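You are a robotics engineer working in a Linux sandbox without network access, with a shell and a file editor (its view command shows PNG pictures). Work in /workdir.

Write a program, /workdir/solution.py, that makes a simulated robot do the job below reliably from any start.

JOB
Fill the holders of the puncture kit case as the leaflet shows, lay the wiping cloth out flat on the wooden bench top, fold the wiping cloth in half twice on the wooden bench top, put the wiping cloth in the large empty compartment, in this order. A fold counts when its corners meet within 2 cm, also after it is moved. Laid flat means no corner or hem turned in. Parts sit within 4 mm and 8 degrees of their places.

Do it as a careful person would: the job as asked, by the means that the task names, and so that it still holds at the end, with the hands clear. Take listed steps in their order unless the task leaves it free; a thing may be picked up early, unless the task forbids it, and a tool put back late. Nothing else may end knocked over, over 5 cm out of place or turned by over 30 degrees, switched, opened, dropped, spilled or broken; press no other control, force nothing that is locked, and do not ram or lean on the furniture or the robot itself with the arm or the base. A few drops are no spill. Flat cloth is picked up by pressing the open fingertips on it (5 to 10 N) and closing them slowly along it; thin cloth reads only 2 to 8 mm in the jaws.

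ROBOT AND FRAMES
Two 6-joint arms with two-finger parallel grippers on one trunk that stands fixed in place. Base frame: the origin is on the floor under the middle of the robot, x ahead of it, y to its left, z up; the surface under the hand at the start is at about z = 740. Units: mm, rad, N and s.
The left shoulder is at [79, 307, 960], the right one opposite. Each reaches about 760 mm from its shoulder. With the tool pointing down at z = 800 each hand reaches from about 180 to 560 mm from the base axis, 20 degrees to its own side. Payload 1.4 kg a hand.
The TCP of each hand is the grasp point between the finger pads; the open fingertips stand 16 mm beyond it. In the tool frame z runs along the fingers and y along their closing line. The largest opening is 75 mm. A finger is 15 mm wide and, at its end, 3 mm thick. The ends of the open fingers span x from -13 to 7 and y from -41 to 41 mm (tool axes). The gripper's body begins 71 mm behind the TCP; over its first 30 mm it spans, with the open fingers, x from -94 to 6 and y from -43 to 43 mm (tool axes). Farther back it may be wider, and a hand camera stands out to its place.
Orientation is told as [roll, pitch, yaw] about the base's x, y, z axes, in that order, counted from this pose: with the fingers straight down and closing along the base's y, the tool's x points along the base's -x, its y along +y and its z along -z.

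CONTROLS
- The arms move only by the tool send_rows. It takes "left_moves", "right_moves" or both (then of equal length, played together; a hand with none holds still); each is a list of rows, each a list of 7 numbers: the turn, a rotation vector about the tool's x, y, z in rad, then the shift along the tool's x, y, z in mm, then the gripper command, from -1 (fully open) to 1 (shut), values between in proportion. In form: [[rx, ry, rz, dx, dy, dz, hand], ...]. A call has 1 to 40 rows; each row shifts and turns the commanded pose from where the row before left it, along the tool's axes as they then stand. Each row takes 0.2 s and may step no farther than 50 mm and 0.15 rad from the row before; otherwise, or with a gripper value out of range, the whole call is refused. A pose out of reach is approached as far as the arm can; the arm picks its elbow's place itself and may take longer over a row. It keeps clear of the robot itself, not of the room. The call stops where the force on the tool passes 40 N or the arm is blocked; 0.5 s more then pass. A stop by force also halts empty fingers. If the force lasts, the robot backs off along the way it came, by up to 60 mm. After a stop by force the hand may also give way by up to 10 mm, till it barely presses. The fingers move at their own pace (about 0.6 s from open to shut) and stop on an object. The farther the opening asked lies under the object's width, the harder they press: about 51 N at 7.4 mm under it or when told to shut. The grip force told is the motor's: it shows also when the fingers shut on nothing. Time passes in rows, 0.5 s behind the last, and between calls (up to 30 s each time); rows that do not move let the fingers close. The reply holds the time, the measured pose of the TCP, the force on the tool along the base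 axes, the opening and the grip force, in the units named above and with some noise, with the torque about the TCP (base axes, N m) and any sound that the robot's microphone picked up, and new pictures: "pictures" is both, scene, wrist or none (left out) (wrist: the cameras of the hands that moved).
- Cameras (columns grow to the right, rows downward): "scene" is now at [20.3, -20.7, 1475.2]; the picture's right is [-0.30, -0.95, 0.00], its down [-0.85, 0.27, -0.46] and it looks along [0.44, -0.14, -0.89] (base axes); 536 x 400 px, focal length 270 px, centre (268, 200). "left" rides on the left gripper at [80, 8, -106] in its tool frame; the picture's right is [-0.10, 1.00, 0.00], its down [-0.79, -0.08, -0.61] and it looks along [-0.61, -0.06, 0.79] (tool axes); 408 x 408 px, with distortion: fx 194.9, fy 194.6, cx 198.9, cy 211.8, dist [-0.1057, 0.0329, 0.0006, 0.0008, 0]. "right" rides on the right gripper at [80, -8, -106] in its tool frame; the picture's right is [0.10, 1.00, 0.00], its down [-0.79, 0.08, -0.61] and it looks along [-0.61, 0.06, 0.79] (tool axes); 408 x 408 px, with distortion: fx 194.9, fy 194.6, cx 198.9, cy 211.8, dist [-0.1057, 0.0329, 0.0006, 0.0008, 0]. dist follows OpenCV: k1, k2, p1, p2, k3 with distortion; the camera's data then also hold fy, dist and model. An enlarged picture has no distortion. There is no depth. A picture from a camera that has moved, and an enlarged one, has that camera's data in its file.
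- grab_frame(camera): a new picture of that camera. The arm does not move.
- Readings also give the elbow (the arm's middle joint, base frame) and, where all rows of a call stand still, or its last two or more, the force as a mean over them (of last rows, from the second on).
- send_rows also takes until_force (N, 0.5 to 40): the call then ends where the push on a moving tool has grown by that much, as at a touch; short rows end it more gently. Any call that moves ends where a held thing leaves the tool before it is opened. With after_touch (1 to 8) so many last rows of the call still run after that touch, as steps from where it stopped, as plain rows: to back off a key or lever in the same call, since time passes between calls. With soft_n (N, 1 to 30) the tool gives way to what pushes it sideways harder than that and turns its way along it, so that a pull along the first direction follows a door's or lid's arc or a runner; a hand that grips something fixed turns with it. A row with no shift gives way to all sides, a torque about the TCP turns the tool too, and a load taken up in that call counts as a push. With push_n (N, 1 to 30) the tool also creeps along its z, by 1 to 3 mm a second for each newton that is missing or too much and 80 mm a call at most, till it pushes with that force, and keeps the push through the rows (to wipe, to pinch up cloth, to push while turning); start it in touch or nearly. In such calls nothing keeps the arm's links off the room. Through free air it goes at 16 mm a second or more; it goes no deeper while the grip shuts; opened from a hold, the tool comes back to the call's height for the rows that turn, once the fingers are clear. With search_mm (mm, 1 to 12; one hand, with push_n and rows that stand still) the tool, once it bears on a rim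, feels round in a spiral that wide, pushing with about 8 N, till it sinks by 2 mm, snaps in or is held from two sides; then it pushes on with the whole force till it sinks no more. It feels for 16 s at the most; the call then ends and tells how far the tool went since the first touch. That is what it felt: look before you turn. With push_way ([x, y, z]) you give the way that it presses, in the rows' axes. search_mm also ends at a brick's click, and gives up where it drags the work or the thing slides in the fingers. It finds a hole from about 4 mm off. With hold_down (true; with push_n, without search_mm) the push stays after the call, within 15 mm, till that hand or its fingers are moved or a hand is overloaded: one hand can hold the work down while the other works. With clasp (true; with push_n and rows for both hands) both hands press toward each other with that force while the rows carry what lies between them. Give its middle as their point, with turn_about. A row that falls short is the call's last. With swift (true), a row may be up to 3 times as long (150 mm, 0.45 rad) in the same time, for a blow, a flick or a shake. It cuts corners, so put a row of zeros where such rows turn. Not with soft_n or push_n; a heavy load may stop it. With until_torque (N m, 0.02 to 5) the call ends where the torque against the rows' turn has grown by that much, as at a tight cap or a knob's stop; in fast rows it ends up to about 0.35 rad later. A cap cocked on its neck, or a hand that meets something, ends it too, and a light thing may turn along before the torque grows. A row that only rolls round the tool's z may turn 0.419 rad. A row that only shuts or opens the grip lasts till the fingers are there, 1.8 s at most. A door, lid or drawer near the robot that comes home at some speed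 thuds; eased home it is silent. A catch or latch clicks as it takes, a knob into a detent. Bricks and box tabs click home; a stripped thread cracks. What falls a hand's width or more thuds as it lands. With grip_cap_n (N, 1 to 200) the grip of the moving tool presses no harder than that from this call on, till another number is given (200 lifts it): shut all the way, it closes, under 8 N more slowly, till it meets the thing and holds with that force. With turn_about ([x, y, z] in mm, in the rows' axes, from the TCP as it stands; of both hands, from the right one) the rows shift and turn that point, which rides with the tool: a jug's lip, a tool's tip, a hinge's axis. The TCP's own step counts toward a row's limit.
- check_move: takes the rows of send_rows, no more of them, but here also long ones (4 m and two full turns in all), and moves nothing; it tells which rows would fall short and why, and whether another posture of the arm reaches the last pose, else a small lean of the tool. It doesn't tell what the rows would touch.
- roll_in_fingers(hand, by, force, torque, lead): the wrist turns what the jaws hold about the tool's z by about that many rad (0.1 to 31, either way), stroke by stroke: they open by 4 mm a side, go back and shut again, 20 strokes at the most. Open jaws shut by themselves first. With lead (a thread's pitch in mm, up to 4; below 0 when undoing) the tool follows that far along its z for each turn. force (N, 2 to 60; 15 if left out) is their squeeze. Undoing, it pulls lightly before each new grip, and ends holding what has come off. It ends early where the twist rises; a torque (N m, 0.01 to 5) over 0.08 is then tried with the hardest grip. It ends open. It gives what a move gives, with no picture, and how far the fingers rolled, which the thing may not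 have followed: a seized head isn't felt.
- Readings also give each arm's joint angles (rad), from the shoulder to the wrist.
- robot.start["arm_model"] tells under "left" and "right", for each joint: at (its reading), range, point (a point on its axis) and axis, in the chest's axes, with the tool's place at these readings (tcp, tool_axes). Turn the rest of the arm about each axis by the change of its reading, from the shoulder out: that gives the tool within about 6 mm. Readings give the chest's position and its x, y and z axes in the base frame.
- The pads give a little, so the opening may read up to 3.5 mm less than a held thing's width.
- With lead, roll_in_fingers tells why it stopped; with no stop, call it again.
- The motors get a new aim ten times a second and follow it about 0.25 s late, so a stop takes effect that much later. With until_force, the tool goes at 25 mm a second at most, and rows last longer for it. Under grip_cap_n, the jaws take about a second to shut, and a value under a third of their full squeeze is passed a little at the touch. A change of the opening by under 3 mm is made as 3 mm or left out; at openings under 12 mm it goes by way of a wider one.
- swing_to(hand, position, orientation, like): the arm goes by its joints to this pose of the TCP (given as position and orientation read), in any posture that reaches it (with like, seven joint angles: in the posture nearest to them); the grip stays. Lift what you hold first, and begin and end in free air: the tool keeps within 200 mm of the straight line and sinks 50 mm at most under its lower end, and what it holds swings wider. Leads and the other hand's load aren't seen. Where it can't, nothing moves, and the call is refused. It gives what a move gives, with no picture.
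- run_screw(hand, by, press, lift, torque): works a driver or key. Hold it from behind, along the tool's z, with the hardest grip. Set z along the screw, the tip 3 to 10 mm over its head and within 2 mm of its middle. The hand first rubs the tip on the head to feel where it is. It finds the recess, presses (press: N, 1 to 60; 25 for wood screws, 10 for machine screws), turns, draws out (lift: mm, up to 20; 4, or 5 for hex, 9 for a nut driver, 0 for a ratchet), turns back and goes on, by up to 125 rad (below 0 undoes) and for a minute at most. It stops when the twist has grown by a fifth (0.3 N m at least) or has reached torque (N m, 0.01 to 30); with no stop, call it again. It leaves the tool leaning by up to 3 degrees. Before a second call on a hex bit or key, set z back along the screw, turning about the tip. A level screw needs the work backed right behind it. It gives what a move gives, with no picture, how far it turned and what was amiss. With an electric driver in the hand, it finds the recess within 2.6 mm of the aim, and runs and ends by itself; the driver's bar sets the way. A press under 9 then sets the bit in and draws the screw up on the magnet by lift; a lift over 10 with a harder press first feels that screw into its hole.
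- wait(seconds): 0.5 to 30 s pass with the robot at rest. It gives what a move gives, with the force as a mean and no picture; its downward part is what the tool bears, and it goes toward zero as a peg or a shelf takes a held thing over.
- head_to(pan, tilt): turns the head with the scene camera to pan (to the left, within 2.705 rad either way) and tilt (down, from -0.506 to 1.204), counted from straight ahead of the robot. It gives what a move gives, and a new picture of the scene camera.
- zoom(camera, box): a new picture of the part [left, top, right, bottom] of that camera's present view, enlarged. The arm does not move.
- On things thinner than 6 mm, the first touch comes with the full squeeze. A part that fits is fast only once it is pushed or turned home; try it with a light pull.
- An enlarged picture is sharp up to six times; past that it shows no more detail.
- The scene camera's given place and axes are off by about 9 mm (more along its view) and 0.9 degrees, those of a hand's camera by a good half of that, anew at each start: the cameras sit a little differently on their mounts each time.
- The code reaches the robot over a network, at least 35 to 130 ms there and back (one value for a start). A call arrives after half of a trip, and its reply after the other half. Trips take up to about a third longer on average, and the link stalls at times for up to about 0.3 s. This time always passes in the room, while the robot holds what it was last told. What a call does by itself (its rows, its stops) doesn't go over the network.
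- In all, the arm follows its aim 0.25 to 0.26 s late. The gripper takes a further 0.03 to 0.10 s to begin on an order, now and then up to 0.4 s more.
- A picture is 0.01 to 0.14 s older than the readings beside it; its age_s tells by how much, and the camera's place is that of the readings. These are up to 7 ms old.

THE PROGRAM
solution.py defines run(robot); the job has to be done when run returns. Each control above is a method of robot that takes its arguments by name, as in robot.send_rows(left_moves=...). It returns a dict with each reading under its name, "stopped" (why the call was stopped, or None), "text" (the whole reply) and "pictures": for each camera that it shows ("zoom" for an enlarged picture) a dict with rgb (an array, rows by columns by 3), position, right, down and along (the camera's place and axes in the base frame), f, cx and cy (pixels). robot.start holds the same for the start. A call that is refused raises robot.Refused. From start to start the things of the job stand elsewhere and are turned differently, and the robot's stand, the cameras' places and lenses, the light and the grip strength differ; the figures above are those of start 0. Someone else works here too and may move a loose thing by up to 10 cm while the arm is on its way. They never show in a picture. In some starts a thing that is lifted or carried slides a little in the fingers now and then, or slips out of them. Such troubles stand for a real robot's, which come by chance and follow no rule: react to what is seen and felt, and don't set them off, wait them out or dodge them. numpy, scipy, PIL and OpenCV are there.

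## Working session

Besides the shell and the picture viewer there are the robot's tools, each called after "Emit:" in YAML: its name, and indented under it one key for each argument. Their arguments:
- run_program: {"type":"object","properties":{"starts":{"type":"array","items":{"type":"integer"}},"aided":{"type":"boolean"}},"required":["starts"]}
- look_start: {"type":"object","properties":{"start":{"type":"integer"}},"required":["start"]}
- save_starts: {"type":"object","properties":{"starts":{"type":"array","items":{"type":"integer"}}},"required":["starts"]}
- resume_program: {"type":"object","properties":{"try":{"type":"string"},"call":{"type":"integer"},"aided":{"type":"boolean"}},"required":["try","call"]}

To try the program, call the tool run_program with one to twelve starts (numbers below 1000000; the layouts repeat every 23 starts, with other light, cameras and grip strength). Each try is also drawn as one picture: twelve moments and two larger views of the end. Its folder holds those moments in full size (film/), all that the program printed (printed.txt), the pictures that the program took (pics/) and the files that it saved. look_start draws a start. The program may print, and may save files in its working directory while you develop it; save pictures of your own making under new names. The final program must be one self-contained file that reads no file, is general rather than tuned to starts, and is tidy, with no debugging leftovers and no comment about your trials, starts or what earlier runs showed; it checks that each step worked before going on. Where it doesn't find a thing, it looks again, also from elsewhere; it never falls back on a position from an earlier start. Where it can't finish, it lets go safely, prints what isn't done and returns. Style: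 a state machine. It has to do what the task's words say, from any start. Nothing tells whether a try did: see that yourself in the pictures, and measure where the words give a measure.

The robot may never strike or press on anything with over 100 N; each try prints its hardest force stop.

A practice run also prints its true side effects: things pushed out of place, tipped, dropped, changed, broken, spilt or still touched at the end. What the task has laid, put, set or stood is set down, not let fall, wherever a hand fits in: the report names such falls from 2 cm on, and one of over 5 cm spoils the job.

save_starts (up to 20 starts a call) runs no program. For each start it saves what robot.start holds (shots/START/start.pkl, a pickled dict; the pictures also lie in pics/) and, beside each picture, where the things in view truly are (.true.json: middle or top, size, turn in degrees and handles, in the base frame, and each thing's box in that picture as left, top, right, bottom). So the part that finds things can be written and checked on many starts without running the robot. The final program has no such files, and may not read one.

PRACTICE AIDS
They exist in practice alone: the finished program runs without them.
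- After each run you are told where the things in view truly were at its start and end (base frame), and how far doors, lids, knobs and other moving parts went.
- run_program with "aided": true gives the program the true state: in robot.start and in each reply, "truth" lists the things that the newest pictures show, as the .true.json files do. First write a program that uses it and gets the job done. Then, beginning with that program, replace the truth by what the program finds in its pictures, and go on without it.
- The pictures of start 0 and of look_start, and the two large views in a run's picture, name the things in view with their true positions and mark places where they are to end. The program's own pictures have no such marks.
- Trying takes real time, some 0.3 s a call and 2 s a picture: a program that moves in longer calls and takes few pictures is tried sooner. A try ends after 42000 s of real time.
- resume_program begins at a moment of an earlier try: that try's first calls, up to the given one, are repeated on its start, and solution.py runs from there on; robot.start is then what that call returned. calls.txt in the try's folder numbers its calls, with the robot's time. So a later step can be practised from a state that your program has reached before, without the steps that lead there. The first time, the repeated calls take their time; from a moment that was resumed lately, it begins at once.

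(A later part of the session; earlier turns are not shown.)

```bash
cd /workdir && cat src/20_view.py src/30_case.py src/35_board.py src/50_cloth.py
```

```text
# ----------------------------------------------------------------------------- pictures

class View:
    """A picture with its camera's lens and pose."""

    def __init__(self, picture):
        self.rgb = np.asarray(picture["rgb"], np.float32)
        self.focal = np.array([picture["f"], picture.get("fy", picture["f"])])
        self.centre = np.array([picture["cx"], picture["cy"]]) - 0.5
        self.dist = np.asarray(picture.get("dist", np.zeros(5)), float)
        u, _, vt = np.linalg.svd(np.c_[picture["right"], picture["down"], picture["along"]])
        self.told = pose(u @ vt, picture["position"])
        self.pose = self.told
        self.size = np.array(self.rgb.shape[1::-1])
        self.clear = np.ones(self.rgb.shape[:2], np.float32)
        self.smooth = cv2.GaussianBlur(self.rgb, (0, 0), 0.8)

    def project(self, points):
        local = (points - self.pose[:3, 3]) @ self.pose[:3, :3]
        xy = np.clip(local[..., :2] / np.maximum(local[..., 2:], 1.0), -8, 8)
        if self.dist.any():
            k1, k2, p1, p2 = self.dist[:4]
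            r2 = (xy ** 2).sum(-1, keepdims=True)
            skew = 2 * (xy @ [p2, p1])[..., None]
            xy = xy * (1 + k1 * r2 + k2 * r2 ** 2 + skew) + r2 * [p2, p1]
        return xy * self.focal + self.centre

    def on_level(self, pixels, z):
        """The points at height z that these pixels show."""
        xy = (np.asarray(pixels, float) - self.centre) / self.focal
        if self.dist.any():
            xy = cv2.undistortPoints(xy.reshape(-1, 1, 2), np.eye(3), self.dist).reshape(xy.shape)
        rays = xy @ self.pose[:3, :2].T + self.pose[:3, 2]
        return self.pose[:3, 3] + rays * (z - self.pose[2, 3]) / np.minimum(rays[..., 2:], -0.02)

    def scale_at(self, point):
        """Pixels per mm."""
        return self.focal[0] / max((point - self.pose[:3, 3]) @ self.pose[:3, 2], 50.0)

    def shows(self, pixels, margin=3):
        inside = ((pixels > margin) & (pixels < self.size - 1 - margin)).all(-1)
        return inside & (sample(self.clear, pixels) > 0.99)

    def faces(self, points):
        return (points - self.pose[:3, 3]) @ self.pose[:3, 2] > 30

    def cover(self, solids, margin=0):
        """A mask of where convex solids appear."""
        mask = np.zeros(self.rgb.shape[:2], np.uint8)
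        for solid in solids:
            hull = cv2.convexHull(np.round(self.project(solid)).astype(np.int32))
            cv2.fillConvexPoly(mask, hull, 1)
            if margin:
                cv2.polylines(mask, [hull], True, 1, 2 * margin + 1)
        return mask > 0

    def hide(self, solids, margin=3):
        self.clear[self.cover(solids, margin)] = 0

    @cached_property
    def blueness(self):
        return (self.smooth[..., 2] - self.smooth[..., 0]) / (self.smooth.sum(-1) + 45)

    @cached_property
    def light(self):
        return cv2.GaussianBlur(((self.rgb[..., 1:] / 255) ** 2.2).mean(-1), (0, 0), 0.8)


def sample(image, pixels):
    """Interpolated values of an image at an array of (column, row) places."""
    grid = np.asarray(pixels, np.float32)
    if grid.size == 0:
        return np.zeros(grid.shape[:-1] + image.shape[2:], np.float32)
    values = cv2.remap(image, grid if grid.ndim == 3 else grid.reshape(-1, 1, 2), None,
                       cv2.INTER_LINEAR, borderMode=cv2.BORDER_REPLICATE)
    return values.reshape(grid.shape[:-1] + image.shape[2:])


def profiles(image, pixels, normals, offsets):
    return sample(image, pixels[:, None] + normals[:, None] * offsets[..., None])


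def peaks(scores, offsets):
    """For each row of scores, the offset and the height of its highest point."""
    at = np.clip(scores.argmax(1), 1, len(offsets) - 2)
    before, top, after = (scores[np.arange(len(at)), at + k] for k in (-1, 0, 1))
    fine = np.clip(0.5 * (before - after) / np.minimum(before - 2 * top + after, -1e-6), -1, 1)
    height = np.where((top >= before) & (top >= after), top, 0.0)
    return offsets[at] + fine * (offsets[1] - offsets[0]), height


def outline(view, T, solid, spacing=4.0):
    """Points along the outline of a convex solid: on the solid, in the picture, outward normals."""
    pixels = view.project(apply(T, solid))
    hull = cv2.convexHull(pixels.astype(np.float32), returnPoints=False).ravel()
    hull = np.r_[hull, hull[0]]
    sides = np.diff(pixels[hull], axis=0)
    run = np.r_[0, np.cumsum(np.linalg.norm(sides, axis=1) + 1e-6)]
    count = int(np.clip(run[-1] / spacing, 12, 500))
    at = (np.arange(count) + 0.5) * run[-1] / count
    points = np.stack([np.interp(at, run, solid[hull, k]) for k in range(3)], 1)
    normals = unit(sides[np.searchsorted(run, at) - 1]) @ [[0, -1], [1, 0]]
    return points, view.project(apply(T, points)), normals


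class Edges:
    """Model points with the places across their edges at which a view shows them."""

    def __init__(self, view, points, normals, seen, weights):
        keep = weights > 0
        self.view, self.sought = view, len(points)
        self.points, self.normals = points[keep], normals[keep]
        self.seen, self.weights = seen[keep], weights[keep]

    def errors(self, T):
        return ((self.view.project(apply(T, self.points)) - self.seen) * self.normals).sum(1)


def solve_pose(T, edges, prior, prior_info, tolerance):
    """Robust least squares for a pose; gives it with the information that the edges hold."""
    def errors(at):
        return np.concatenate([e.errors(at) for e in edges])

    weights = np.concatenate([e.weights for e in edges])
    nudges = np.diag([1e-4] * 3 + [1e-2] * 3)
    for limit in (2.0 * tolerance, 1.4 * tolerance, tolerance):
        error = errors(T)
        slope = np.stack([(errors(stepped(T, n)) - error) / n.sum() for n in nudges], 1)
        weighted = slope.T * (weights / (1 + (error / limit) ** 2) ** 2 / max(tolerance, 1.0) ** 2)
        info = weighted @ slope
        pull = weighted @ error + prior_info @ step_between(prior, T)
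        T = stepped(T, -np.linalg.solve(info + prior_info, pull))
    return T, info


def agreement(T, edges, tolerance=1.5):
    """How many of the model's points lie on an edge, and how many were sought."""
    return sum((np.abs(e.errors(T)) < tolerance).sum() for e in edges), sum(e.sought for e in edges)


def spread_info(turn, shift):
    return np.diag(1.0 / np.r_[np.broadcast_to(turn, 3), np.broadcast_to(shift, 3)] ** 2)


def level_grid(centre, half, pitch, z):
    """A square of points at height z: rows run along x, columns along y."""
    steps = np.arange(-half, half + pitch / 2, pitch)
    x, y = np.meshgrid(centre[0] + steps, centre[1] + steps, indexing="ij")
    return np.stack([x, y, np.full_like(x, z)], -1)


# ----------------------------------------------------------------------------- the case
# Its frame lies on the bench under its middle, with x toward the large compartment.

CASE_HALF = np.array([195.0, 100.0])
CASE_FLOOR, CASE_HEIGHT = 4.0, 22.0
DIVIDER_X, SLOT_X, RING_X, COMPARTMENT_X = -2.0, -66.3, -158.1, 95.5
# y, half width, half length, wall height
SLOTS = [(69, 10.1, 53.0, 6.5), (23, 10.1, 53.0, 6.5), (-23, 11.4, 44.0, 9.7), (-69, 11.4, 44.0, 9.7)]
RINGS = [(61, 23.25), (-9, 16.5), (-68, 13.5)]  # y, inner radius
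WALL, RING_HEIGHT, FINGER_GAP = 3.8, 6.6, 16.0


def case_shell():
    rings = []
    for inset, z in ((3, 3), (1.3, 5), (0, 10), (0, 20), (0.8, 21.6)):
        corner = circle(12 - inset, z) @ rot(EZ * 0.001).T
        rings.append(corner + np.sign(corner) * [*(CASE_HALF - 12), 0])
    return np.concatenate(rings)


def case_walls():
    """Points on the upright faces inside the case: x, y, normal x, normal y, height."""
    rows = []

    def face(start, end, normal, height, count):
        rows.extend([*p, *normal, height] for p in np.linspace(start, end, count))

    for y, width, length, height in SLOTS:
        for end in (-1, 1):
            gap, inner, outer = (SLOT_X + end * d for d in (FINGER_GAP + 3, length, length + WALL))
            face((inner, y - 8), (inner, y + 8), (-end, 0), height, 6)
            face((outer, y - 11), (outer, y + 11), (end, 0), height, 8)
            for side in (-1, 1):
                near, far = y + side * width, y + side * (width + WALL)
                face((gap, near), (inner - 3 * end, near), (0, -side), height, 9)
                face((gap, far), (inner, far), (0, side), height, 10)
    for y, radius in RINGS:
        for out in circle(1, 0, 40)[:, :2]:
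            rows.append([*((RING_X, y) + out * radius), *-out, RING_HEIGHT])
            rows.append([*((RING_X, y) + out * (radius + WALL)), *out, RING_HEIGHT])
    for end in (-1, 1):
        x = DIVIDER_X + end * WALL / 2
        face((x, -88), (x, 88), (end, 0), 17.1, 40)
    return np.array(rows, float)


CASE_SHELL, CASE_WALLS = case_shell(), case_walls()


def shell_edges(view, T, reach):
    """The case's outline: blue inside, wood outside."""
    points, pixels, normals = outline(view, T, CASE_SHELL, 5.0)
    keep = view.shows(pixels) & view.faces(apply(T, points))
    points, pixels, normals = points[keep], pixels[keep], normals[keep]
    offsets = np.arange(-reach - 1, reach + 1.5)
    blue = np.clip(view.blueness, -0.12, 0.12)
    inside, outside = (profiles(blue, pixels, normals, offsets + d) for d in (-2, 2))
    found, height = peaks(np.minimum(inside, -outside) + 0.3 * (inside - outside), offsets)
    return Edges(view, points, normals, pixels + normals * found[:, None], (height > 0.05) * 0.2)


def wall_edges(view, T, reach):
    """The walls inside the case: dark bands between their lit tops and the floor."""
    foot = np.c_[CASE_WALLS[:, :2], np.full(len(CASE_WALLS), CASE_FLOOR)]
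    top = foot + EZ * CASE_WALLS[:, 4:]
    facing = np.c_[CASE_WALLS[:, 2:4], np.zeros(len(top))]
    at_top, at_foot, along = (view.project(apply(T, p)) for p in (top, foot, top + np.cross(EZ, facing)))
    normals = unit(along - at_top) @ [[0, -1], [1, 0]]
    width = ((at_foot - at_top) * normals).sum(1)
    normals, width = normals * np.sign(width)[:, None], np.abs(width)
    eye = apply(inverse(T), view.pose[:3, 3])
    keep = ((((eye - top) * facing).sum(1) > 0) & (width > 0.5) & view.faces(apply(T, top))
            & view.shows(at_top) & view.shows(at_foot))
    top, foot, normals, width = top[keep], foot[keep], normals[keep], width[keep, None]
    middle = (at_top + at_foot)[keep] / 2

    offsets = np.arange(-reach - 1, reach + 1.2, 0.5)
    half = np.maximum(width / 2, 1.3)
    above, upper, lower, below = (profiles(view.light, middle, normals, offsets + d)
                                  for d in (-half - 1, 1 - half, half - 1, half + 1))
    found, height = peaks(above - upper + np.clip(7.5 - width, 0.3, 1) * (below - lower), offsets)
    beside = found[:, None] + np.c_[-half - 2, half + 2]
    contrast = height / (profiles(view.light, middle, normals, beside).mean(1) + 0.02)
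    contrast *= (profiles(view.blueness, middle, normals, beside) > 0.03).all(1)
    points = np.where(width > 6.5, top, (top + foot) / 2)
    seen = view.project(apply(T, points)) + normals * found[:, None]
    return Edges(view, points, normals, seen, np.clip((contrast - 0.09) / 0.3, 0, 1))


def fit_case(view, guess, rough=()):
    """The case's pose in a view, its information, and the share of its walls that were found."""
    T, loose = guess, spread_info(0.1, 30)
    for reach in rough:
        T, _ = solve_pose(T, [shell_edges(view, T, reach)], guess, loose / 10, reach / 2)
    for reach in (6, 4, 3, 2, 2):
        edges = [wall_edges(view, T, reach), shell_edges(view, T, reach)]
        T, info = solve_pose(T, edges, guess, loose, reach / 3)
    good, sought = agreement(T, edges[:1], 1.0)
    return T, info, good / max(sought, 80)


def fit_case_widely(view, guess, turn):
    """As fit_case, when the camera may be turned by that much from where it is thought to be."""
    best = None
    for about in ((0, 0), (1, 0), (-1, 0), (0, 1), (0, -1), (1, 1), (1, -1), (-1, 1), (-1, -1)):
        start = stepped(view.pose, np.r_[about, 0, 0, 0, 0] * turn) @ inverse(view.pose) @ guess
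        for rough in ((), (30, 30, 20, 20, 12, 8, 6)):
            fit = fit_case(view, start, rough)
            if best is None or fit[2] > best[2]:
                best = fit
            if best[2] > 0.85:
                return fit_case(view, best[0])
    return fit_case(view, best[0])


def spot_case(view):
    """The rough pose of a blue rectangle of the case's size, either way round, or None."""
    pitch = 5.0
    grid = level_grid((500, -100), 750, pitch, BENCH_Z + 15)
    pixels = view.project(grid)
    blue = np.clip((sample(view.blueness, pixels) - 0.05) / 0.1, -1, 1) * view.shows(pixels)
    blue[grid[..., 0] < 60] = 0
    patch = level_grid((0, 0), 250, pitch, 0)
    best, found = 0.45, None
    for yaw in np.radians(np.arange(-90, 90, 2)):
        beyond = (np.abs(patch @ rot(EZ * yaw))[..., :2] - CASE_HALF).max(-1)
        kernel = (2.0 * (beyond < 0) - (beyond < 25)).astype(np.float32)
        score = cv2.filter2D(blue.astype(np.float32), -1, kernel, borderType=cv2.BORDER_CONSTANT)
        if score.max() > best * np.abs(kernel).sum():
            best = score.max() / np.abs(kernel).sum()
            found = pose(rot(EZ * yaw), [*grid.reshape(-1, 3)[score.argmax(), :2], BENCH_Z])
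    return found



# ----------------------------------------------------------------------------- the parts board

BOARD_HALF, BOARD_TOP = np.array([125.0, 95.0]), BENCH_Z + 9


def rectangle(half):
    return np.array([[1, 1, 0], [-1, 1, 0], [-1, -1, 0], [1, -1, 0]]) * [*half, 0]


def is_wood(rgb):
    red, green, blue = np.moveaxis(np.log(rgb + 4), -1, 0)
    return (green - blue > 0.15) & (red > green) & (red - green < 0.15 + 0.65 * (green - blue))


def spot_board(view, near):
    """The pose of a rectangle of the board's size that is paler than the wood around it."""
    pitch = 2.0
    grid = level_grid(near, 330, pitch, BOARD_TOP)
    pixels = view.project(grid)
    rgb = sample(view.smooth, pixels)
    usable = ndimage.binary_erosion(is_wood(rgb) & view.shows(pixels), iterations=2)
    slopes = [ndimage.gaussian_filter(np.log(rgb[..., 1] + 4), 1.0, order=o) * usable for o in ((1, 0), (0, 1))]
    patch = level_grid((0, 0), 164, pitch, 0)
    best, found = 0.2, None
    for yaw in np.radians(np.arange(-90, 90, 1.5)):
        R = rot(EZ * yaw)
        local = (patch @ R)[..., :2]
        score = 0.0
        for axis in (0, 1):
            beyond = np.abs(local) - BOARD_HALF
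            side = np.clip(1 - np.abs(beyond[..., axis]) / pitch, 0, 1) * (beyond[..., 1 - axis] < 0)
            rise = np.clip((slopes[0] * R[0, axis] + slopes[1] * R[1, axis]) / 0.04, -1, 1)
            score += cv2.filter2D(rise.astype(np.float32), -1, (-side * np.sign(local[..., axis])).astype(np.float32),
                                  borderType=cv2.BORDER_CONSTANT) * pitch / (4 * BOARD_HALF.sum())
        if score.max() > best:
            best, found = score.max(), pose(R, grid.reshape(-1, 3)[score.argmax()])
    trace("board", best, found if found is None else found[:3, 3])
    return found


# ----------------------------------------------------------------------------- the cloth

def disc(radius):
    return cv2.getStructuringElement(cv2.MORPH_ELLIPSE, (2 * radius + 1, 2 * radius + 1))


class ClothMap:
    """The cloth as seen from above, on a grid of millimetres."""

    def __init__(self, view, centre, half=300):
        self.view = view
        self.grid = level_grid(centre, half, 1.0, BENCH_Z + 1)
        pixels = view.project(self.grid)
        self.seen = view.shows(pixels)
        self.rgb = sample(view.smooth, pixels)
        logs = np.log(self.rgb + 4)
        self.redness, warmth = logs[..., 0] - logs[..., 1], logs[..., 1] - logs[..., 2]
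        red = ((self.redness > 0.3) & (self.redness > 0.2 + 0.65 * warmth) & self.seen).astype(np.uint8)
        red = cv2.morphologyEx(red, cv2.MORPH_OPEN, disc(1))
        labels, count = ndimage.label(cv2.morphologyEx(red, cv2.MORPH_CLOSE, disc(9)))
        self.mask = ndimage.binary_fill_holes(labels == np.bincount(labels.ravel(), minlength=2)[1:].argmax() + 1)
        self.area = self.mask.sum()
        self.points = self.grid[self.mask]
```

```bash
cd /workdir && cat src/60_calib.py src/70_rig.py
```

```text
# ----------------------------------------------------------------------------- calibration

def find_fingertips(views, mount, opening):
    """Both fingertips' pixels, from views in which only the background differs, or None."""
    view = copy(views[0])
    view.pose = mount
    values = np.array([v.rgb.max(-1) for v in views])
    brightest = np.percentile(values, 75, axis=0).astype(np.float32)
    tips = []
    for side in (-1, 1):
        tip = (FINGERTIP + EY * opening / 2) * [1, side, 1]
        upward = unit(np.cross(EY, tip - mount[:3, 3]))
        rows, columns = np.mgrid[20:-26:-0.25, -22:22:0.25]
        pixels = view.project(tip + rows[..., None] * upward + columns[..., None] * EY)
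        patch = sample(brightest, pixels)
        dark, bright = np.percentile(patch[-8:], 5), np.median(patch[:80])
        labels, count = ndimage.label(patch < 0.4 * dark + 0.6 * bright)
        if count == 0 or bright < dark + 40:
            return None
        finger = labels == np.bincount(labels[-8:].ravel(), minlength=2)[1:].argmax() + 1
        top = finger.any(1).argmax()
        band = np.nonzero(finger[top + 4:top + 8])[1]
        if top == 0 or not 4 <= len(band) / 4 <= 24:
            return None
        tips.append(pixels[top, int(round(band.mean()))])
    return np.array(tips)


class Calibration:
    """A Kalman filter over the errors of the arms and cameras, with the case as its landmark.

    Each arm has joint offsets (6), shifts of its base and wrist (3 + 3), the error of its
    camera's mount (6) and the sag of three joints.
    """
    SCENE, CASE = slice(0, 6), slice(6, 9)
    ARM = {"left": slice(9, 30), "right": slice(30, 51)}
    SAG = np.array([0.0017, 0.0012, 0.006])

    def __init__(self, mounts):
        arm = [0.012, 0.02, 0.02, 0.05, 0.04, 0.04, 18, 12, 10, 3, 3, 3,
               0.01, 0.01, 0.01, 5, 5, 5, 0.001, 0.002, 0.004]
        self.mounts = mounts
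        self.state = np.zeros(51)
        self.cov = np.diag(np.r_[[0.011] * 3, 6, 6, 12, 1, 500, 500, arm, arm] ** 2)

    def tool(self, hand, reading, state=None):
        """Where a hand truly is when it reads this pose."""
        errors = (self.state if state is None else state)[self.ARM[hand]]
        q = joints(hand, reading)
        wrist = 1.9 * np.cos(q[1:4].sum())
        elbow = wrist + 5.3 * np.cos(q[1] + q[2] - 0.24)
        load = np.array([elbow + 8.6 * np.sin(q[1]), elbow, wrist])
        links = LINKS.copy()
        links[[0, 4]] += errors[6:12].reshape(2, 3)
        bent = q + errors[:6] + np.r_[0, (self.SAG + errors[18:]) * (load - [7, 5, 0]), 0, 0]
        return link_frames(hand, bent, links)[-1] @ inverse(link_frames(hand, q)[-1]) @ reading

    def reading_for(self, hand, target):
        reading = target
        for _ in range(3):
            reading = reading @ inverse(self.tool(hand, reading)) @ target
        return reading

    def mount(self, hand, state=None):
        return stepped(self.mounts[hand], (self.state if state is None else state)[self.ARM[hand]][12:18])

    def camera(self, name, told, state=None):
        """Where a camera truly is when it is told to be there."""
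        state = self.state if state is None else state
        if name == "scene":
            return stepped(told, state[self.SCENE])
        return self.tool(name, told @ inverse(self.mounts[name]), state) @ self.mount(name, state)

    def case(self, state=None):
        yaw, x, y = (self.state if state is None else state)[self.CASE]
        return pose(rot(EZ * yaw), [x, y, BENCH_Z])

    def move_case(self, T):
        """Forget where the case was; it is now about there."""
        self.state[self.CASE] = heading(T[:3, 0]), T[0, 3], T[1, 3]
        self.cov[self.CASE, :] = self.cov[:, self.CASE] = 0
        self.cov[self.CASE, self.CASE] = np.diag([0.1, 30, 30]) ** 2

    def see_case(self, name, view, T, info):
        """Take in a fit of the case; False if it contradicts what is known."""
        seen = inverse(view.pose) @ T
        eye = inverse(seen)[:3, 3]
        swing = np.r_[np.eye(3), np.cross(eye, np.eye(3)).T]
        turn, shift = (0.0005, 0.3) if name == "scene" else (0.004, 0.8)
        noise = (2.0 * np.linalg.inv(info + spread_info(0.1, 30)) + turn ** 2 * swing @ swing.T
                 + np.diag([0.001] * 3 + [shift] * 3) ** 2)
        own = self.SCENE if name == "scene" else self.ARM[name]
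        return self._update(
            lambda x: step_between(seen, inverse(self.camera(name, view.told, x)) @ self.case(x)),
            noise, np.r_[own, self.CASE])

    def see_fingertips(self, hand, view, pixels, opening):
        tips = (FINGERTIP + EY * opening / 2) * [[1, -1, 1], [1, 1, 1]]
        view = copy(view)

        def residual(x):
            view.pose = self.mount(hand, x)
            return (view.project(tips) - pixels).ravel()

        return self._update(residual, 0.4 ** 2 * np.eye(4), np.r_[self.ARM[hand]][12:18])

    def _update(self, residual, noise, involved):
        state = self.state.copy()
        for _ in range(3):
            error = residual(state)
            slope = np.zeros((len(error), len(state)))
            for k in involved:
                slope[:, k] = (residual(state + 1e-4 * (np.arange(len(state)) == k)) - error) / 1e-4
            surprise = error + slope @ (self.state - state)
            weight = np.linalg.inv(slope @ self.cov @ slope.T + noise)
            gain = self.cov @ slope.T @ weight
            state = self.state - gain @ surprise
        self.surprise = surprise @ weight @ surprise
        if self.surprise > 60:
            return False
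        rest = np.eye(len(state)) - gain @ slope
        self.state, self.cov = state, rest @ self.cov @ rest.T + gain @ noise @ gain.T
        return True


# ----------------------------------------------------------------------------- the robot

GIVE = 2.0  # mm that a hand yields to a newton


class Setback(Exception):
    """A step did not come out as it should."""


def other(hand):
    return "right" if hand == "left" else "left"


class Rig:
    """The robot's controls in terms of true poses."""

    def __init__(self, robot):
        self.robot = robot
        self.last = robot.start
        self.aim = {hand: self.reading(hand) for hand in HANDS}
        self.astray = dict.fromkeys(HANDS, False)
        self.jaws = {hand: min(self.width(hand), 75.0) for hand in HANDS}
        self.scene_picture = self._frame("scene")
        self.calibration = Calibration(
            {hand: inverse(self.reading(hand)) @ View(self._frame(hand)).told for hand in HANDS})

    # Readings

    def reading(self, hand):
        turn = Rotation.from_euler("xyz", self.last[hand + "_orientation"]).as_matrix()
        return pose(turn @ DOWN, self.last[hand + "_position"])

    def at(self, hand):
        return self.calibration.tool(hand, self.reading(hand))

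    def width(self, hand):
        return self.last[hand + "_grip_width"]

    def force(self, hand):
        return np.array(self.last[hand + "_wrist_force"])

    def margin(self, hand, T, room=0.0):
        """The joints' margin at a pose, and so many mm farther from the shoulder."""
        reading = self.calibration.reading_for(hand, T)
        beyond = shifted(reading, rot(EZ * bearing(hand, T[:3, 3])) @ EX * room)
        return min(reach_margin(hand, reading), reach_margin(hand, beyond))

    # Pictures

    def _frame(self, camera):
        return self.robot.grab_frame(camera=camera)["pictures"][camera]

    def _view(self, camera, picture):
        view = View(picture)
        view.pose = self.calibration.camera(camera, view.told)
        if camera == "scene":
            view.hide([DECK] + [solid for hand in HANDS for solid in self._arm_solids(hand)])
        else:
            tool = view.pose @ inverse(self.calibration.mount(camera))
            view.hide([apply(tool, s) for s in finger_solids(self.width(camera)) + [PALM]],
                      int(1 + 1.5 * view.scale_at(tool[:3, 3])))
        return view

    def _arm_solids(self, hand):
        frames = link_frames(hand, joints(hand, self.reading(hand)))
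        ball = 55 * np.r_[circle(1, 0, 8), circle(0.7, 0.7, 8), circle(0.7, -0.7, 8)]
        tool = self.at(hand)
        spine = [f[:3, 3] for f in frames[1:5]] + [apply(tool, [-44, 0, -110])]
        camera = apply(tool, self.calibration.mount(hand)[:3, 3])
        return ([np.r_[ball + a, ball + b] for a, b in zip(spine, spine[1:])]
                + [apply(tool, s) for s in finger_solids(self.width(hand)) + [PALM]]
                + [np.r_[ball * 0.35 + camera, ball * 0.35 + spine[-1]]])

    def look(self, camera):
        picture = self._frame(camera)
        if camera == "scene":
            self.scene_picture = picture
        return self._view(camera, picture)

    def turn_head(self, pan, tilt):
        self.robot.head_to(pan=float(pan), tilt=float(tilt))
        return self.look("scene")

    def zoom(self, camera, box):
        picture = self.robot.zoom(camera=camera, box=[int(round(b)) for b in box])["pictures"]["zoom"]
        return self._view(camera, picture)

    def zoom_on(self, points, margin):
        """An enlarged scene picture of some points and so many mm around them."""
        view = View(self.scene_picture)
        view.pose = self.calibration.camera("scene", view.told)
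        pixels = view.project(np.reshape(points, (-1, 1, 3)) + circle(margin, 0, 8)).reshape(-1, 2)
        low = np.clip(pixels.min(0), 0, view.size - 30)
        return self.zoom("scene", np.r_[low, np.clip(pixels.max(0), low + 30, view.size)])

    # Moves

    def _rows(self, hand, start, end, count):
        turn = rotvec(start[:3, :3].T @ end[:3, :3]) / count
        shift = start[:3, :3].T @ (end[:3, 3] - start[:3, 3]) / count
        return [[*turn, *(rot(-turn * k) @ shift), 1 - self.jaws[hand] / 37.5] for k in range(count)]

    def send(self, rows, loaded=False, **options):
        """Play rows for one or both hands; gives why they were stopped, or None.

        The commanded poses are kept track of, and set right by the readings unless a load
        holds the hands off them.
        """
        for first in range(0, max(map(len, rows.values())), 40):
            batch = {hand: [[float(x) for x in row] for row in own[first:first + 40]]
                     for hand, own in rows.items()}
            self.last = self.robot.send_rows(**{h + "_moves": r for h, r in batch.items()}, **options)
            stopped = self.last["stopped"] or next(
                (f"{key}: {why}" for key, why in self.last.items() if "out of reach" in key), None)
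            for hand, own in batch.items():
                for row in own:
                    self.aim[hand] = stepped(self.aim[hand], row[:6])
                lag = step_between(self.aim[hand], self.reading(hand))
                trace("lag", hand, lag * [57, 57, 57, 1, 1, 1], self.force(hand), list(options), stopped, level=2)
                self.astray[hand] = np.linalg.norm(lag[3:]) > 7 or np.linalg.norm(lag[:3]) > 0.04
                if stopped or "push_n" in options:
                    self.aim[hand] = self.reading(hand)
                    if not stopped:
                        way = np.array(options["push_way"]) * GIVE * options["push_n"]
                        self.aim[hand] = stepped(self.aim[hand], np.r_[0, 0, 0, way])
                elif not loaded:
                    self.aim[hand] = stepped(self.aim[hand], lag * (1.0 if self.astray[hand] else 0.25))
            if stopped:
                break
        return stopped

    def move(self, paths, speed=150.0, rest=0, **options):
        """Take hands through equally long lists of poses, at so many mm a second."""
        aims = {hand: [self.aim[hand]] + [self.calibration.reading_for(hand, T) for T in path]
                for hand, path in paths.items()}
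        rows = {hand: [] for hand in paths}
        for k in range(len(next(iter(paths.values())))):
            steps = np.array([step_between(a[k], a[k + 1]) for a in aims.values()])
            count = int(np.ceil(max(np.linalg.norm(steps[:, 3:], axis=1).max() / (0.2 * speed),
                                    np.linalg.norm(steps[:, :3], axis=1).max() / 0.145, 1)))
            for hand, a in aims.items():
                rows[hand] += self._rows(hand, a[k], a[k + 1], count)
        for hand in rows:
            rows[hand] += self.still(hand, rest)
        return self.send(rows, **options)

    def go(self, paths, speed=150.0, rest=0, loaded=False):
        """As move, for a way that has to be free."""
        stopped = self.move(paths, speed, rest, loaded=loaded)
        if not stopped and not loaded and any(self.astray[hand] for hand in paths):
            stopped = self.move({hand: path[-1:] for hand, path in paths.items()}, speed, rest)
        if stopped:
            raise Setback(f"a move was stopped: {stopped}")

    def still(self, hand, count):
        return [[0.0] * 6 + [1 - self.jaws[hand] / 37.5]] * count

    def set_jaws(self, hand, opening, rows=1, **options):
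        """Bring the fingers to an opening, evenly over so many rows."""
        widths = np.linspace(min(self.width(hand), 75.0), opening, rows + 1)[1:]
        self.jaws[hand] = opening
        return self.send({hand: [[0.0] * 6 + [min(1 - w / 37.5, 1.0)] for w in widths]}, **options)

    def work_jaws(self, hand, opening, target):
        """Open or shut the fingers slowly while the hand goes to a pose."""
        end = self.calibration.reading_for(hand, target)
        for _ in range(4):
            start = min(self.width(hand), 75.0)
            count = max(int(abs(opening - start) / 4.5), 1)
            self.jaws[hand] = opening
            rows = zip(self._rows(hand, self.aim[hand], end, count), np.linspace(start, opening, count + 1)[1:])
            if not self.send({hand: [row[:6] + [1 - w / 37.5] for row, w in rows]}, loaded=True):
                break

    def route(self, hand, target, height, start=None):
        """Poses that lead up to a height, across it by the joints, and down to a target."""
        start = self.at(hand) if start is None else start
        ends = [self._raised(hand, T, height) for T in (start, target)]
        first, last = (joints(hand, T) for T in ends)
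        count = int(np.abs(last - first).max() / 0.5) + 1
        path = [ends[0]] if start[2, 3] < height - 3 else []
        for share in np.arange(1, count) / count:
            T = link_frames(hand, first + (last - first) * share)[-1]
            T[2, 3] = max(T[2, 3], min(ends[0][2, 3], ends[1][2, 3]))
            path.append(T)
        return path + ([ends[1]] if target[2, 3] < height - 3 else []) + [target]

    def _raised(self, hand, T, height):
        """T lifted to a height, leaning outward as far as the arm needs there."""
        if T[2, 3] >= height:
            return T
        lifted = shifted(T, EZ * (height - T[2, 3]))
        across = rot(EZ * bearing(hand, T[:3, 3])) @ EY
        for lean in np.arange(0, 0.65, 0.1):
            leaning = pose(rot(-across * lean) @ T[:3, :3], lifted[:3, 3])
            if self.margin(hand, leaning) > min(0.12, self.margin(hand, T)):
                return leaning
        return lifted

    def travel(self, hand, target, height=870.0, speed=200.0, rest=0):
        self.go({hand: self.route(hand, target, height)}, speed, rest)

    def park(self, *hands):
        for hand in hands:
            if np.linalg.norm(self.at(hand)[:3, 3] - PARKED[hand][:3, 3]) > 50:
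                self.travel(hand, PARKED[hand], 900.0, 240.0)
```

```bash
cd /workdir && cat src/80_job.py src/85_clothhands.py dev/debug.py dev/lib.py dev/x.py dev/y.py dev/build.sh dev/m.sh dev/p.sh dev/embed.py
```

```text
# ----------------------------------------------------------------------------- the job

class Bench:
    """Finds the case with the scene camera and calibrates the arms on it."""

    def __init__(self, rig):
        self.rig, self.calibration = rig, rig.calibration

    def find_case(self):
        """Search the bench for the case and measure its pose anew."""
        for pan, tilt in ((0.0, 1.1), (-0.4, 1.0), (0.4, 1.0)):
            rough = spot_case(self.rig.turn_head(pan, tilt))
            if rough is None:
                continue
            view = self.rig.zoom_on(apply(rough, CASE_SHELL), 25)
            fits = [fit_case(view, stepped(rough, [0, 0, flip, 0, 0, 0]), (20, 12, 8, 6)) for flip in (0, np.pi)]
            T, info, share = fit_case_widely(view, max(fits, key=lambda fit: fit[2])[0], 0.01)
            trace("find_case", [f[2] for f in fits], share)
            if share > 0.45:
                self.calibration.move_case(T)
                if self.calibration.see_case("scene", view, T, info):
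                    return
        raise Setback("the case was not found")

    def sight_case(self, camera, view, turn=0.02):
        """Fit the case in a view and learn from it; gives its pose there, or None."""
        T, info, share = fit_case_widely(view, self.calibration.case(), turn)
        ok = share > 0.5 and self.calibration.see_case(camera, view, T, info)
        trace("sight", camera, share, self.calibration.surprise, step_between(self.calibration.case(), T) * [57, 57, 57, 1, 1, 1])
        return T if ok else None

    def calibrate(self, hand):
        """Look at the case from poses spread over the hand's work space."""
        rig, views, learnt = self.rig, [], 0
        rig.jaws[hand] = 75.0
        for target in self._viewpoints(hand):
            rig.travel(hand, target, 850.0, 240.0, rest=1)
            views.append(rig.look(hand))
            learnt += self.sight_case(hand, views[-1], 0.08) is not None
        tips = find_fingertips(views, self.calibration.mounts[hand], rig.width(hand))
        trace("mount before", self.calibration.state[Calibration.ARM[hand]][12:18])
        if learnt < 4 or tips is None or not self.calibration.see_fingertips(hand, views[0], tips, rig.width(hand)):
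            raise Setback(f"the {hand} arm could not be calibrated")
        trace("mount after", self.calibration.state[Calibration.ARM[hand]], self.calibration.surprise)

    def _viewpoints(self, hand):
        holders = apply(self.calibration.case(), [-70, 0, 0])
        toward = bearing(hand, holders)
        wishes = [(0.0, 0.0, 930, 30), (0.9, 0.0, 880, 60), (1.5, 0.3, 860, 20), (0.3, 0.45, 870, 150),
                  (0.0, -0.2, 850, -40), (-0.7, 0.1, 870, 110), (-1.4, 0.25, 870, 40)]
        for roll, tilt, z, back in wishes:
            for retreat in np.arange(0, 1.01, 0.05):
                yaw = toward + roll * (1 - 0.8 * retreat)
                point = holders - rot(EZ * yaw) @ EX * back - rot(EZ * toward) @ EX * 300 * retreat
                T = tool_pose([max(point[0], 270), point[1], z], yaw, tilt + 0.5 * retreat, toward)
                if reach_margin(hand, T) > 0.05:
                    yield T
                    break



class ClothHands:
    """Pinches hems, carries them and lays them down."""
    OPENING, PRESS = 42.0, 8.5

    def __init__(self, rig):
        self.rig = rig
        self.yaw = {}

    def grip(self, hand, point, outward, spread):
        """The cost, yaw and tilt of the best pinch whose fingers close about across a hem."""
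        options = [(np.inf, 0.0, 0.0)]
        for off in np.linspace(*spread, 7):
            for yaw in heading(outward) + off + np.array([-0.5, 0.5]) * np.pi:
                tilt = next((t for t in np.arange(0, 0.72, 0.06)
                             if self.rig.margin(hand, tips_pose(point + EZ * 30, yaw, t), 20) > 0.1), None)
                if tilt is not None:
                    options.append((abs(off) + 3 * tilt ** 2 + tilt
                                    + 0.1 * abs(wrap(yaw - bearing(hand, point))), wrap(yaw), tilt))
        return min(options)

    def holding(self, hand, point, yaw):
        """The fingertips at a point, leaning outward no more than the arm needs."""
        for tilt in np.arange(0, 1.2, 0.05):
            T = tips_pose(point, yaw, tilt, bearing(hand, point))
            if self.rig.margin(hand, shifted(T, EZ * 15), 30) > 0.1:
                return T
        raise Setback(f"the {hand} hand cannot take the cloth there")

    def pinch(self, hand, point, outward, spread=(0.0, 0.0)):
        """Set one finger on the cloth at a point and sweep the hem up against it with the other."""
        rig = self.rig
        point = np.array([point[0], point[1], BENCH_Z + 1])
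        cost, self.yaw[hand], tilt = self.grip(hand, point, outward, spread)
        if np.isinf(cost):
            raise Setback(f"the {hand} hand cannot reach the cloth")
        shut = tips_pose(point, self.yaw[hand], tilt)
        across = shut[:3, 1] * np.sign(shut[:3, 1] @ outward)
        opened = shifted(shut, across * self.OPENING / 2)
        rig.jaws[hand] = self.OPENING
        rig.travel(hand, shifted(opened, EZ * 40), 810.0)
        rig.go({hand: [shifted(opened, EZ * 3), pressing(hand, opened, self.PRESS)]}, 70, loaded=True)
        rig.work_jaws(hand, 0.0, pressing(hand, shut, self.PRESS))
        trace("pinch", hand, self.yaw[hand], tilt, rig.width(hand), rig.at(hand)[:3, 3] - shut[:3, 3], rig.force(hand))
        rig.move({hand: [shifted(shut, EZ * 12)]}, 70)
        trace("lifted", rig.width(hand))
        return rig.width(hand) > 0.6

    def carry(self, points, speed=100.0, turn=0.0):
        """Take the held points along equally long paths, turning the hands on the first stretch."""
        for hand in points:
            self.yaw[hand] += turn
        paths = {hand: [self.holding(hand, p, self.yaw[hand]) for p in path] for hand, path in points.items()}
        self.rig.go(paths, speed, loaded=len(points) > 1)

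    def let_go(self, hand, point, outward):
        """Open the leading finger and stroke the hem flat with the trailing one."""
        rig = self.rig
        T = self.holding(hand, point, self.yaw[hand])
        opened = shifted(T, T[:3, 1] * np.sign(T[:3, 1] @ outward) * self.OPENING / 2)
        rig.work_jaws(hand, self.OPENING, opened)
        tips = apply(opened, TIPS)
        self.carry({hand: [tips + outward * 25 + EZ * 3, tips + outward * 35 + EZ * 45]}, 70)

import pickle, time, json
np.set_printoptions(precision=2, suppress=True, linewidth=200, legacy='1.25')
_T0 = time.time()
_DBG = {'n': 0, 'clock': 0, 'truth': None, 'pics': 0}
def trace(*a, level=1):
    print(('  ~' if level == 2 else '') + '[%d %.0fs]' % (_DBG['n'], _DBG['clock']), *[round(float(x), 2) if isinstance(x, (float, np.floating)) else x for x in a])
def dump(name, obj):
    pickle.dump(obj, open('%04d_%s.pkl' % (_DBG['n'], name), 'wb'))
def snap(name, rgb):
    cv2.imwrite('%04d_%s.jpg' % (_DBG['n'], name), np.ascontiguousarray(np.clip(rgb, 0, 255).astype(np.uint8)[..., ::-1]))
def thing(n):
    return [t for t in _DBG['truth'] or [] if t['name'] == n]
def true_cloth(tag=''):
    c = thing('wiping cloth')
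    if c:
        trace('TRUE cloth', tag, np.array(c[0]['own_corners']).astype(int).tolist(), c[0]['lies_open'], c[0]['top_z'], {k: v for k, v in c[0].items() if k not in ('name', 'centre', 'corners', 'own_corners', 'lies_open', 'top_z')} or '')
        return np.array(c[0]['own_corners'])
class Spy:
    def __init__(s, robot):
        s._r = robot; s.start = robot.start; s.Refused = robot.Refused; _DBG['truth'] = robot.start.get('truth')
    def __getattr__(s, k):
        f = getattr(s._r, k)
        def g(**a):
            r = f(**a); _DBG['n'] += 1; _DBG['clock'] = r.get('clock', _DBG['clock'])
            if r.get('truth'):
                new = {t['name'] for t in r['truth']}
                _DBG['truth'] = r['truth'] + [t for t in _DBG['truth'] or [] if t['name'] not in new]
            odd = {q: str(v)[:200] for q, v in r.items() if not (q.startswith(('left_', 'right_', 'chest', 'head pan')) or 'joints allow' in q or q in ('text', 'clock', 'truth', 'pictures', 'arm_model') or v is None)}
            if odd and k not in ('check_move', 'zoom', 'grab_frame', 'head_to'): trace('NOTE', k, odd.get('stopped', odd))
            return r
        return g
import glob,sys,pickle,json
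sys.path.insert(0,'/workdir/dev')
from montage import montage
for _f in sorted(glob.glob('/workdir/src/*.py'))+['/workdir/dev/debug.py']: exec(compile(open(_f).read(),_f,'exec'))
def loadview(f):
    rgb,P,fo,ce,*rest=pickle.load(open(f,'rb'))
    v=View(dict(rgb=rgb,f=fo[0],fy=fo[1],cx=ce[0]+.5,cy=ce[1]+.5,right=P[:3,0],down=P[:3,1],along=P[:3,2],position=P[:3,3]))
    return v,rest
def truths(s):
    T={}
    for f in sorted(glob.glob(f'/workdir/shots/{s}/pics/*.true.json')):
        d=json.load(open(f)); d=d if isinstance(d,list) else d.get('things',d)
        for t in d: T[(t['name'],tuple(t.get('centre',[0])))]=t
    return list(T.values())
def bgr(a): return np.ascontiguousarray(np.clip(a,0,255).astype(np.uint8)[...,::-1])
# experiment helpers (aided)
class X:
    def __init__(s,robot,state=None):
        s.robot=Spy(robot)
        if state: s.robot.start=s.robot.wait(seconds=0.5)
        s.rig=Rig(s.robot);s.b=Bench(s.rig);s.cal=s.rig.calibration
        if state:
            s.cal.__dict__.update(state['cal']);s.off=state['off'];s.yc=state['yc'];s.rig.jaws=state['jaws'];_DBG['n']+=state['n']
    def save(s,tag):
        dump(tag,dict(cal=s.cal.__dict__,off=s.off,yc=s.yc,jaws=s.rig.jaws,n=_DBG['n'],clock=_DBG['clock'],pos=s.rig.last['left_position']))
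    def setup(s):
        rig,b,cal=s.rig,s.b,s.cal
        rig.park(*HANDS);b.find_case()
        b.sight_case('scene',rig.zoom_on(apply(cal.case(),[-90,0,0]),110))
        for h in HANDS: b.calibrate(h);rig.park(h)
        C=cal.case();t=thing('puncture kit case')[0]
        s.off=C@inverse(pose(rot(EZ*np.radians(t['yaw']+90)),[*t['centre'][:2],740]))
        bd=thing('puncture parts board')[0]['centre']
        s.yc=min(0,bd[1]-110-180)
        h='right';sg=np.sign(C[1,1]);p=apply(C,[-22,-98*sg,23]);yaw=heading(C[:3,0]*sg)
        for tl in np.arange(0.0,0.8,0.05):
            T=tool_pose(p,yaw,tl)
            if min(rig.margin(h,shifted(T,EZ*30)),rig.margin(h,shifted(T,-EY*440)))>0.15: break
        rig.jaws[h]=14;rig.travel(h,shifted(T,EZ*30));rig.go({h:[T]},60);rig.set_jaws(h,0);trace('wall',rig.width(h))
        d=EY*(s.yc-380-C[1,3]-abs(C[1,0])*150)
        rig.go({h:[shifted(T,d)]},80,loaded=True);trace('wall',rig.width(h),rig.force(h));rig.set_jaws(h,14);rig.park(h)
        b.find_case();trace('slid',d,cal.case()[:3,3]-C[:3,3],np.degrees(heading(cal.case()[:3,0])-heading(C[:3,0])))
    def look(s,tag,c=None,r=240):
        v=s.rig.zoom_on(np.array([400,s.yc,740]) if c is None else c,r);snap(tag,v.rgb)
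        dump('v',(v.rgb.astype(np.uint8),v.pose,v.focal,v.centre,thing('wiping cloth'),s.off))
        k=true_cloth(tag);return None if k is None else apply(s.off,k)
    def lean(s,h,p,yaw,least=0.0,up=40):
        for tl in np.arange(least,1.1,0.05):
            T=tool_pose(p,yaw,tl)
            if min(s.rig.margin(h,T),s.rig.margin(h,shifted(T,EZ*up)))>0.04: break
        return shifted(T,p-apply(T,[1.5,0,16])+EZ*5.5*abs(np.sin(tl)))
    def pinch(s,h,p,yaw,opening=36,least=0.0,push=7,lift=15,pic=True):
        rig=s.rig;T=s.lean(h,np.array([p[0],p[1],741.]),yaw,least)
        rig.jaws[h]=opening;rig.travel(h,shifted(T,EZ*40),800);rig.go({h:[shifted(T,EZ*6)]},80)
        rows=rig.still(h,5)+[[0.]*6+[1-w/37.5] for w in np.linspace(opening,0,9)[1:]]
        rig.jaws[h]=0;st=rig.send({h:rows},push_n=push,push_way=[float(x) for x in -T[2,:3]])
        trace('pinch',h,st,rig.width(h),rig.at(h)[:3,3]-T[:3,3],rig.force(h))
        rig.go({h:[shifted(T,EZ*lift)]},60);trace(' lifted',rig.width(h))
        if pic: snap('hand',rig.zoom(h,[130,150,270,290]).rgb)
        return T
def run(robot):
    try: main(robot)
    except Exception as e:
        import traceback;print('CRASH',repr(e),[(f.name,f.lineno) for f in traceback.extract_tb(e.__traceback__)])
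    finally: print(' '*2500)
def P(x,y,z): return np.array([x,y,z],float)
def flat(v): return unit(v*[1,1,0])
def hsnap(rig,h): snap('hand',rig.zoom(h,[120,140,280,300]).rgb)
def top(x,tag):
    v=x.rig.zoom_on([400,x.yc,740],215);m=ClothMap(v,[400,x.yc]);snap(tag,m.rgb[::-1,::-1][130:-80,110:-110])
    dump('v',(v.rgb.astype(np.uint8),v.pose,v.focal,v.centre,thing('wiping cloth'),x.off))
    return apply(x.off,true_cloth(tag))
#!/bin/bash
# usage: build.sh [experiment.py]  (debug build)
cd /workdir; cat src/*.py dev/debug.py $@ > solution.py; python3 -m py_compile solution.py
#!/bin/bash
# m.sh cols scale files...
cd /workdir; python3 dev/montage.py tmp/m.png "$@"
#!/bin/bash
cd /workdir; for d in "$@"; do echo "== $d"; grep -v '~\|sight\|mount\|find_case\|^ *$' $d/printed.txt | cut -c1-${W:-170}; done
import sys,pickle,base64
S=[pickle.load(open(f,'rb')) for f in sys.argv[1:]]
print("import base64\n_STATES=pickle.loads(base64.b64decode(%r))"%base64.b64encode(pickle.dumps(S)))
print("def saved(robot):\n    if robot.start['clock']<1: return None\n    return min(_STATES,key=lambda s:abs(s['clock']-robot.start['clock']))")
```

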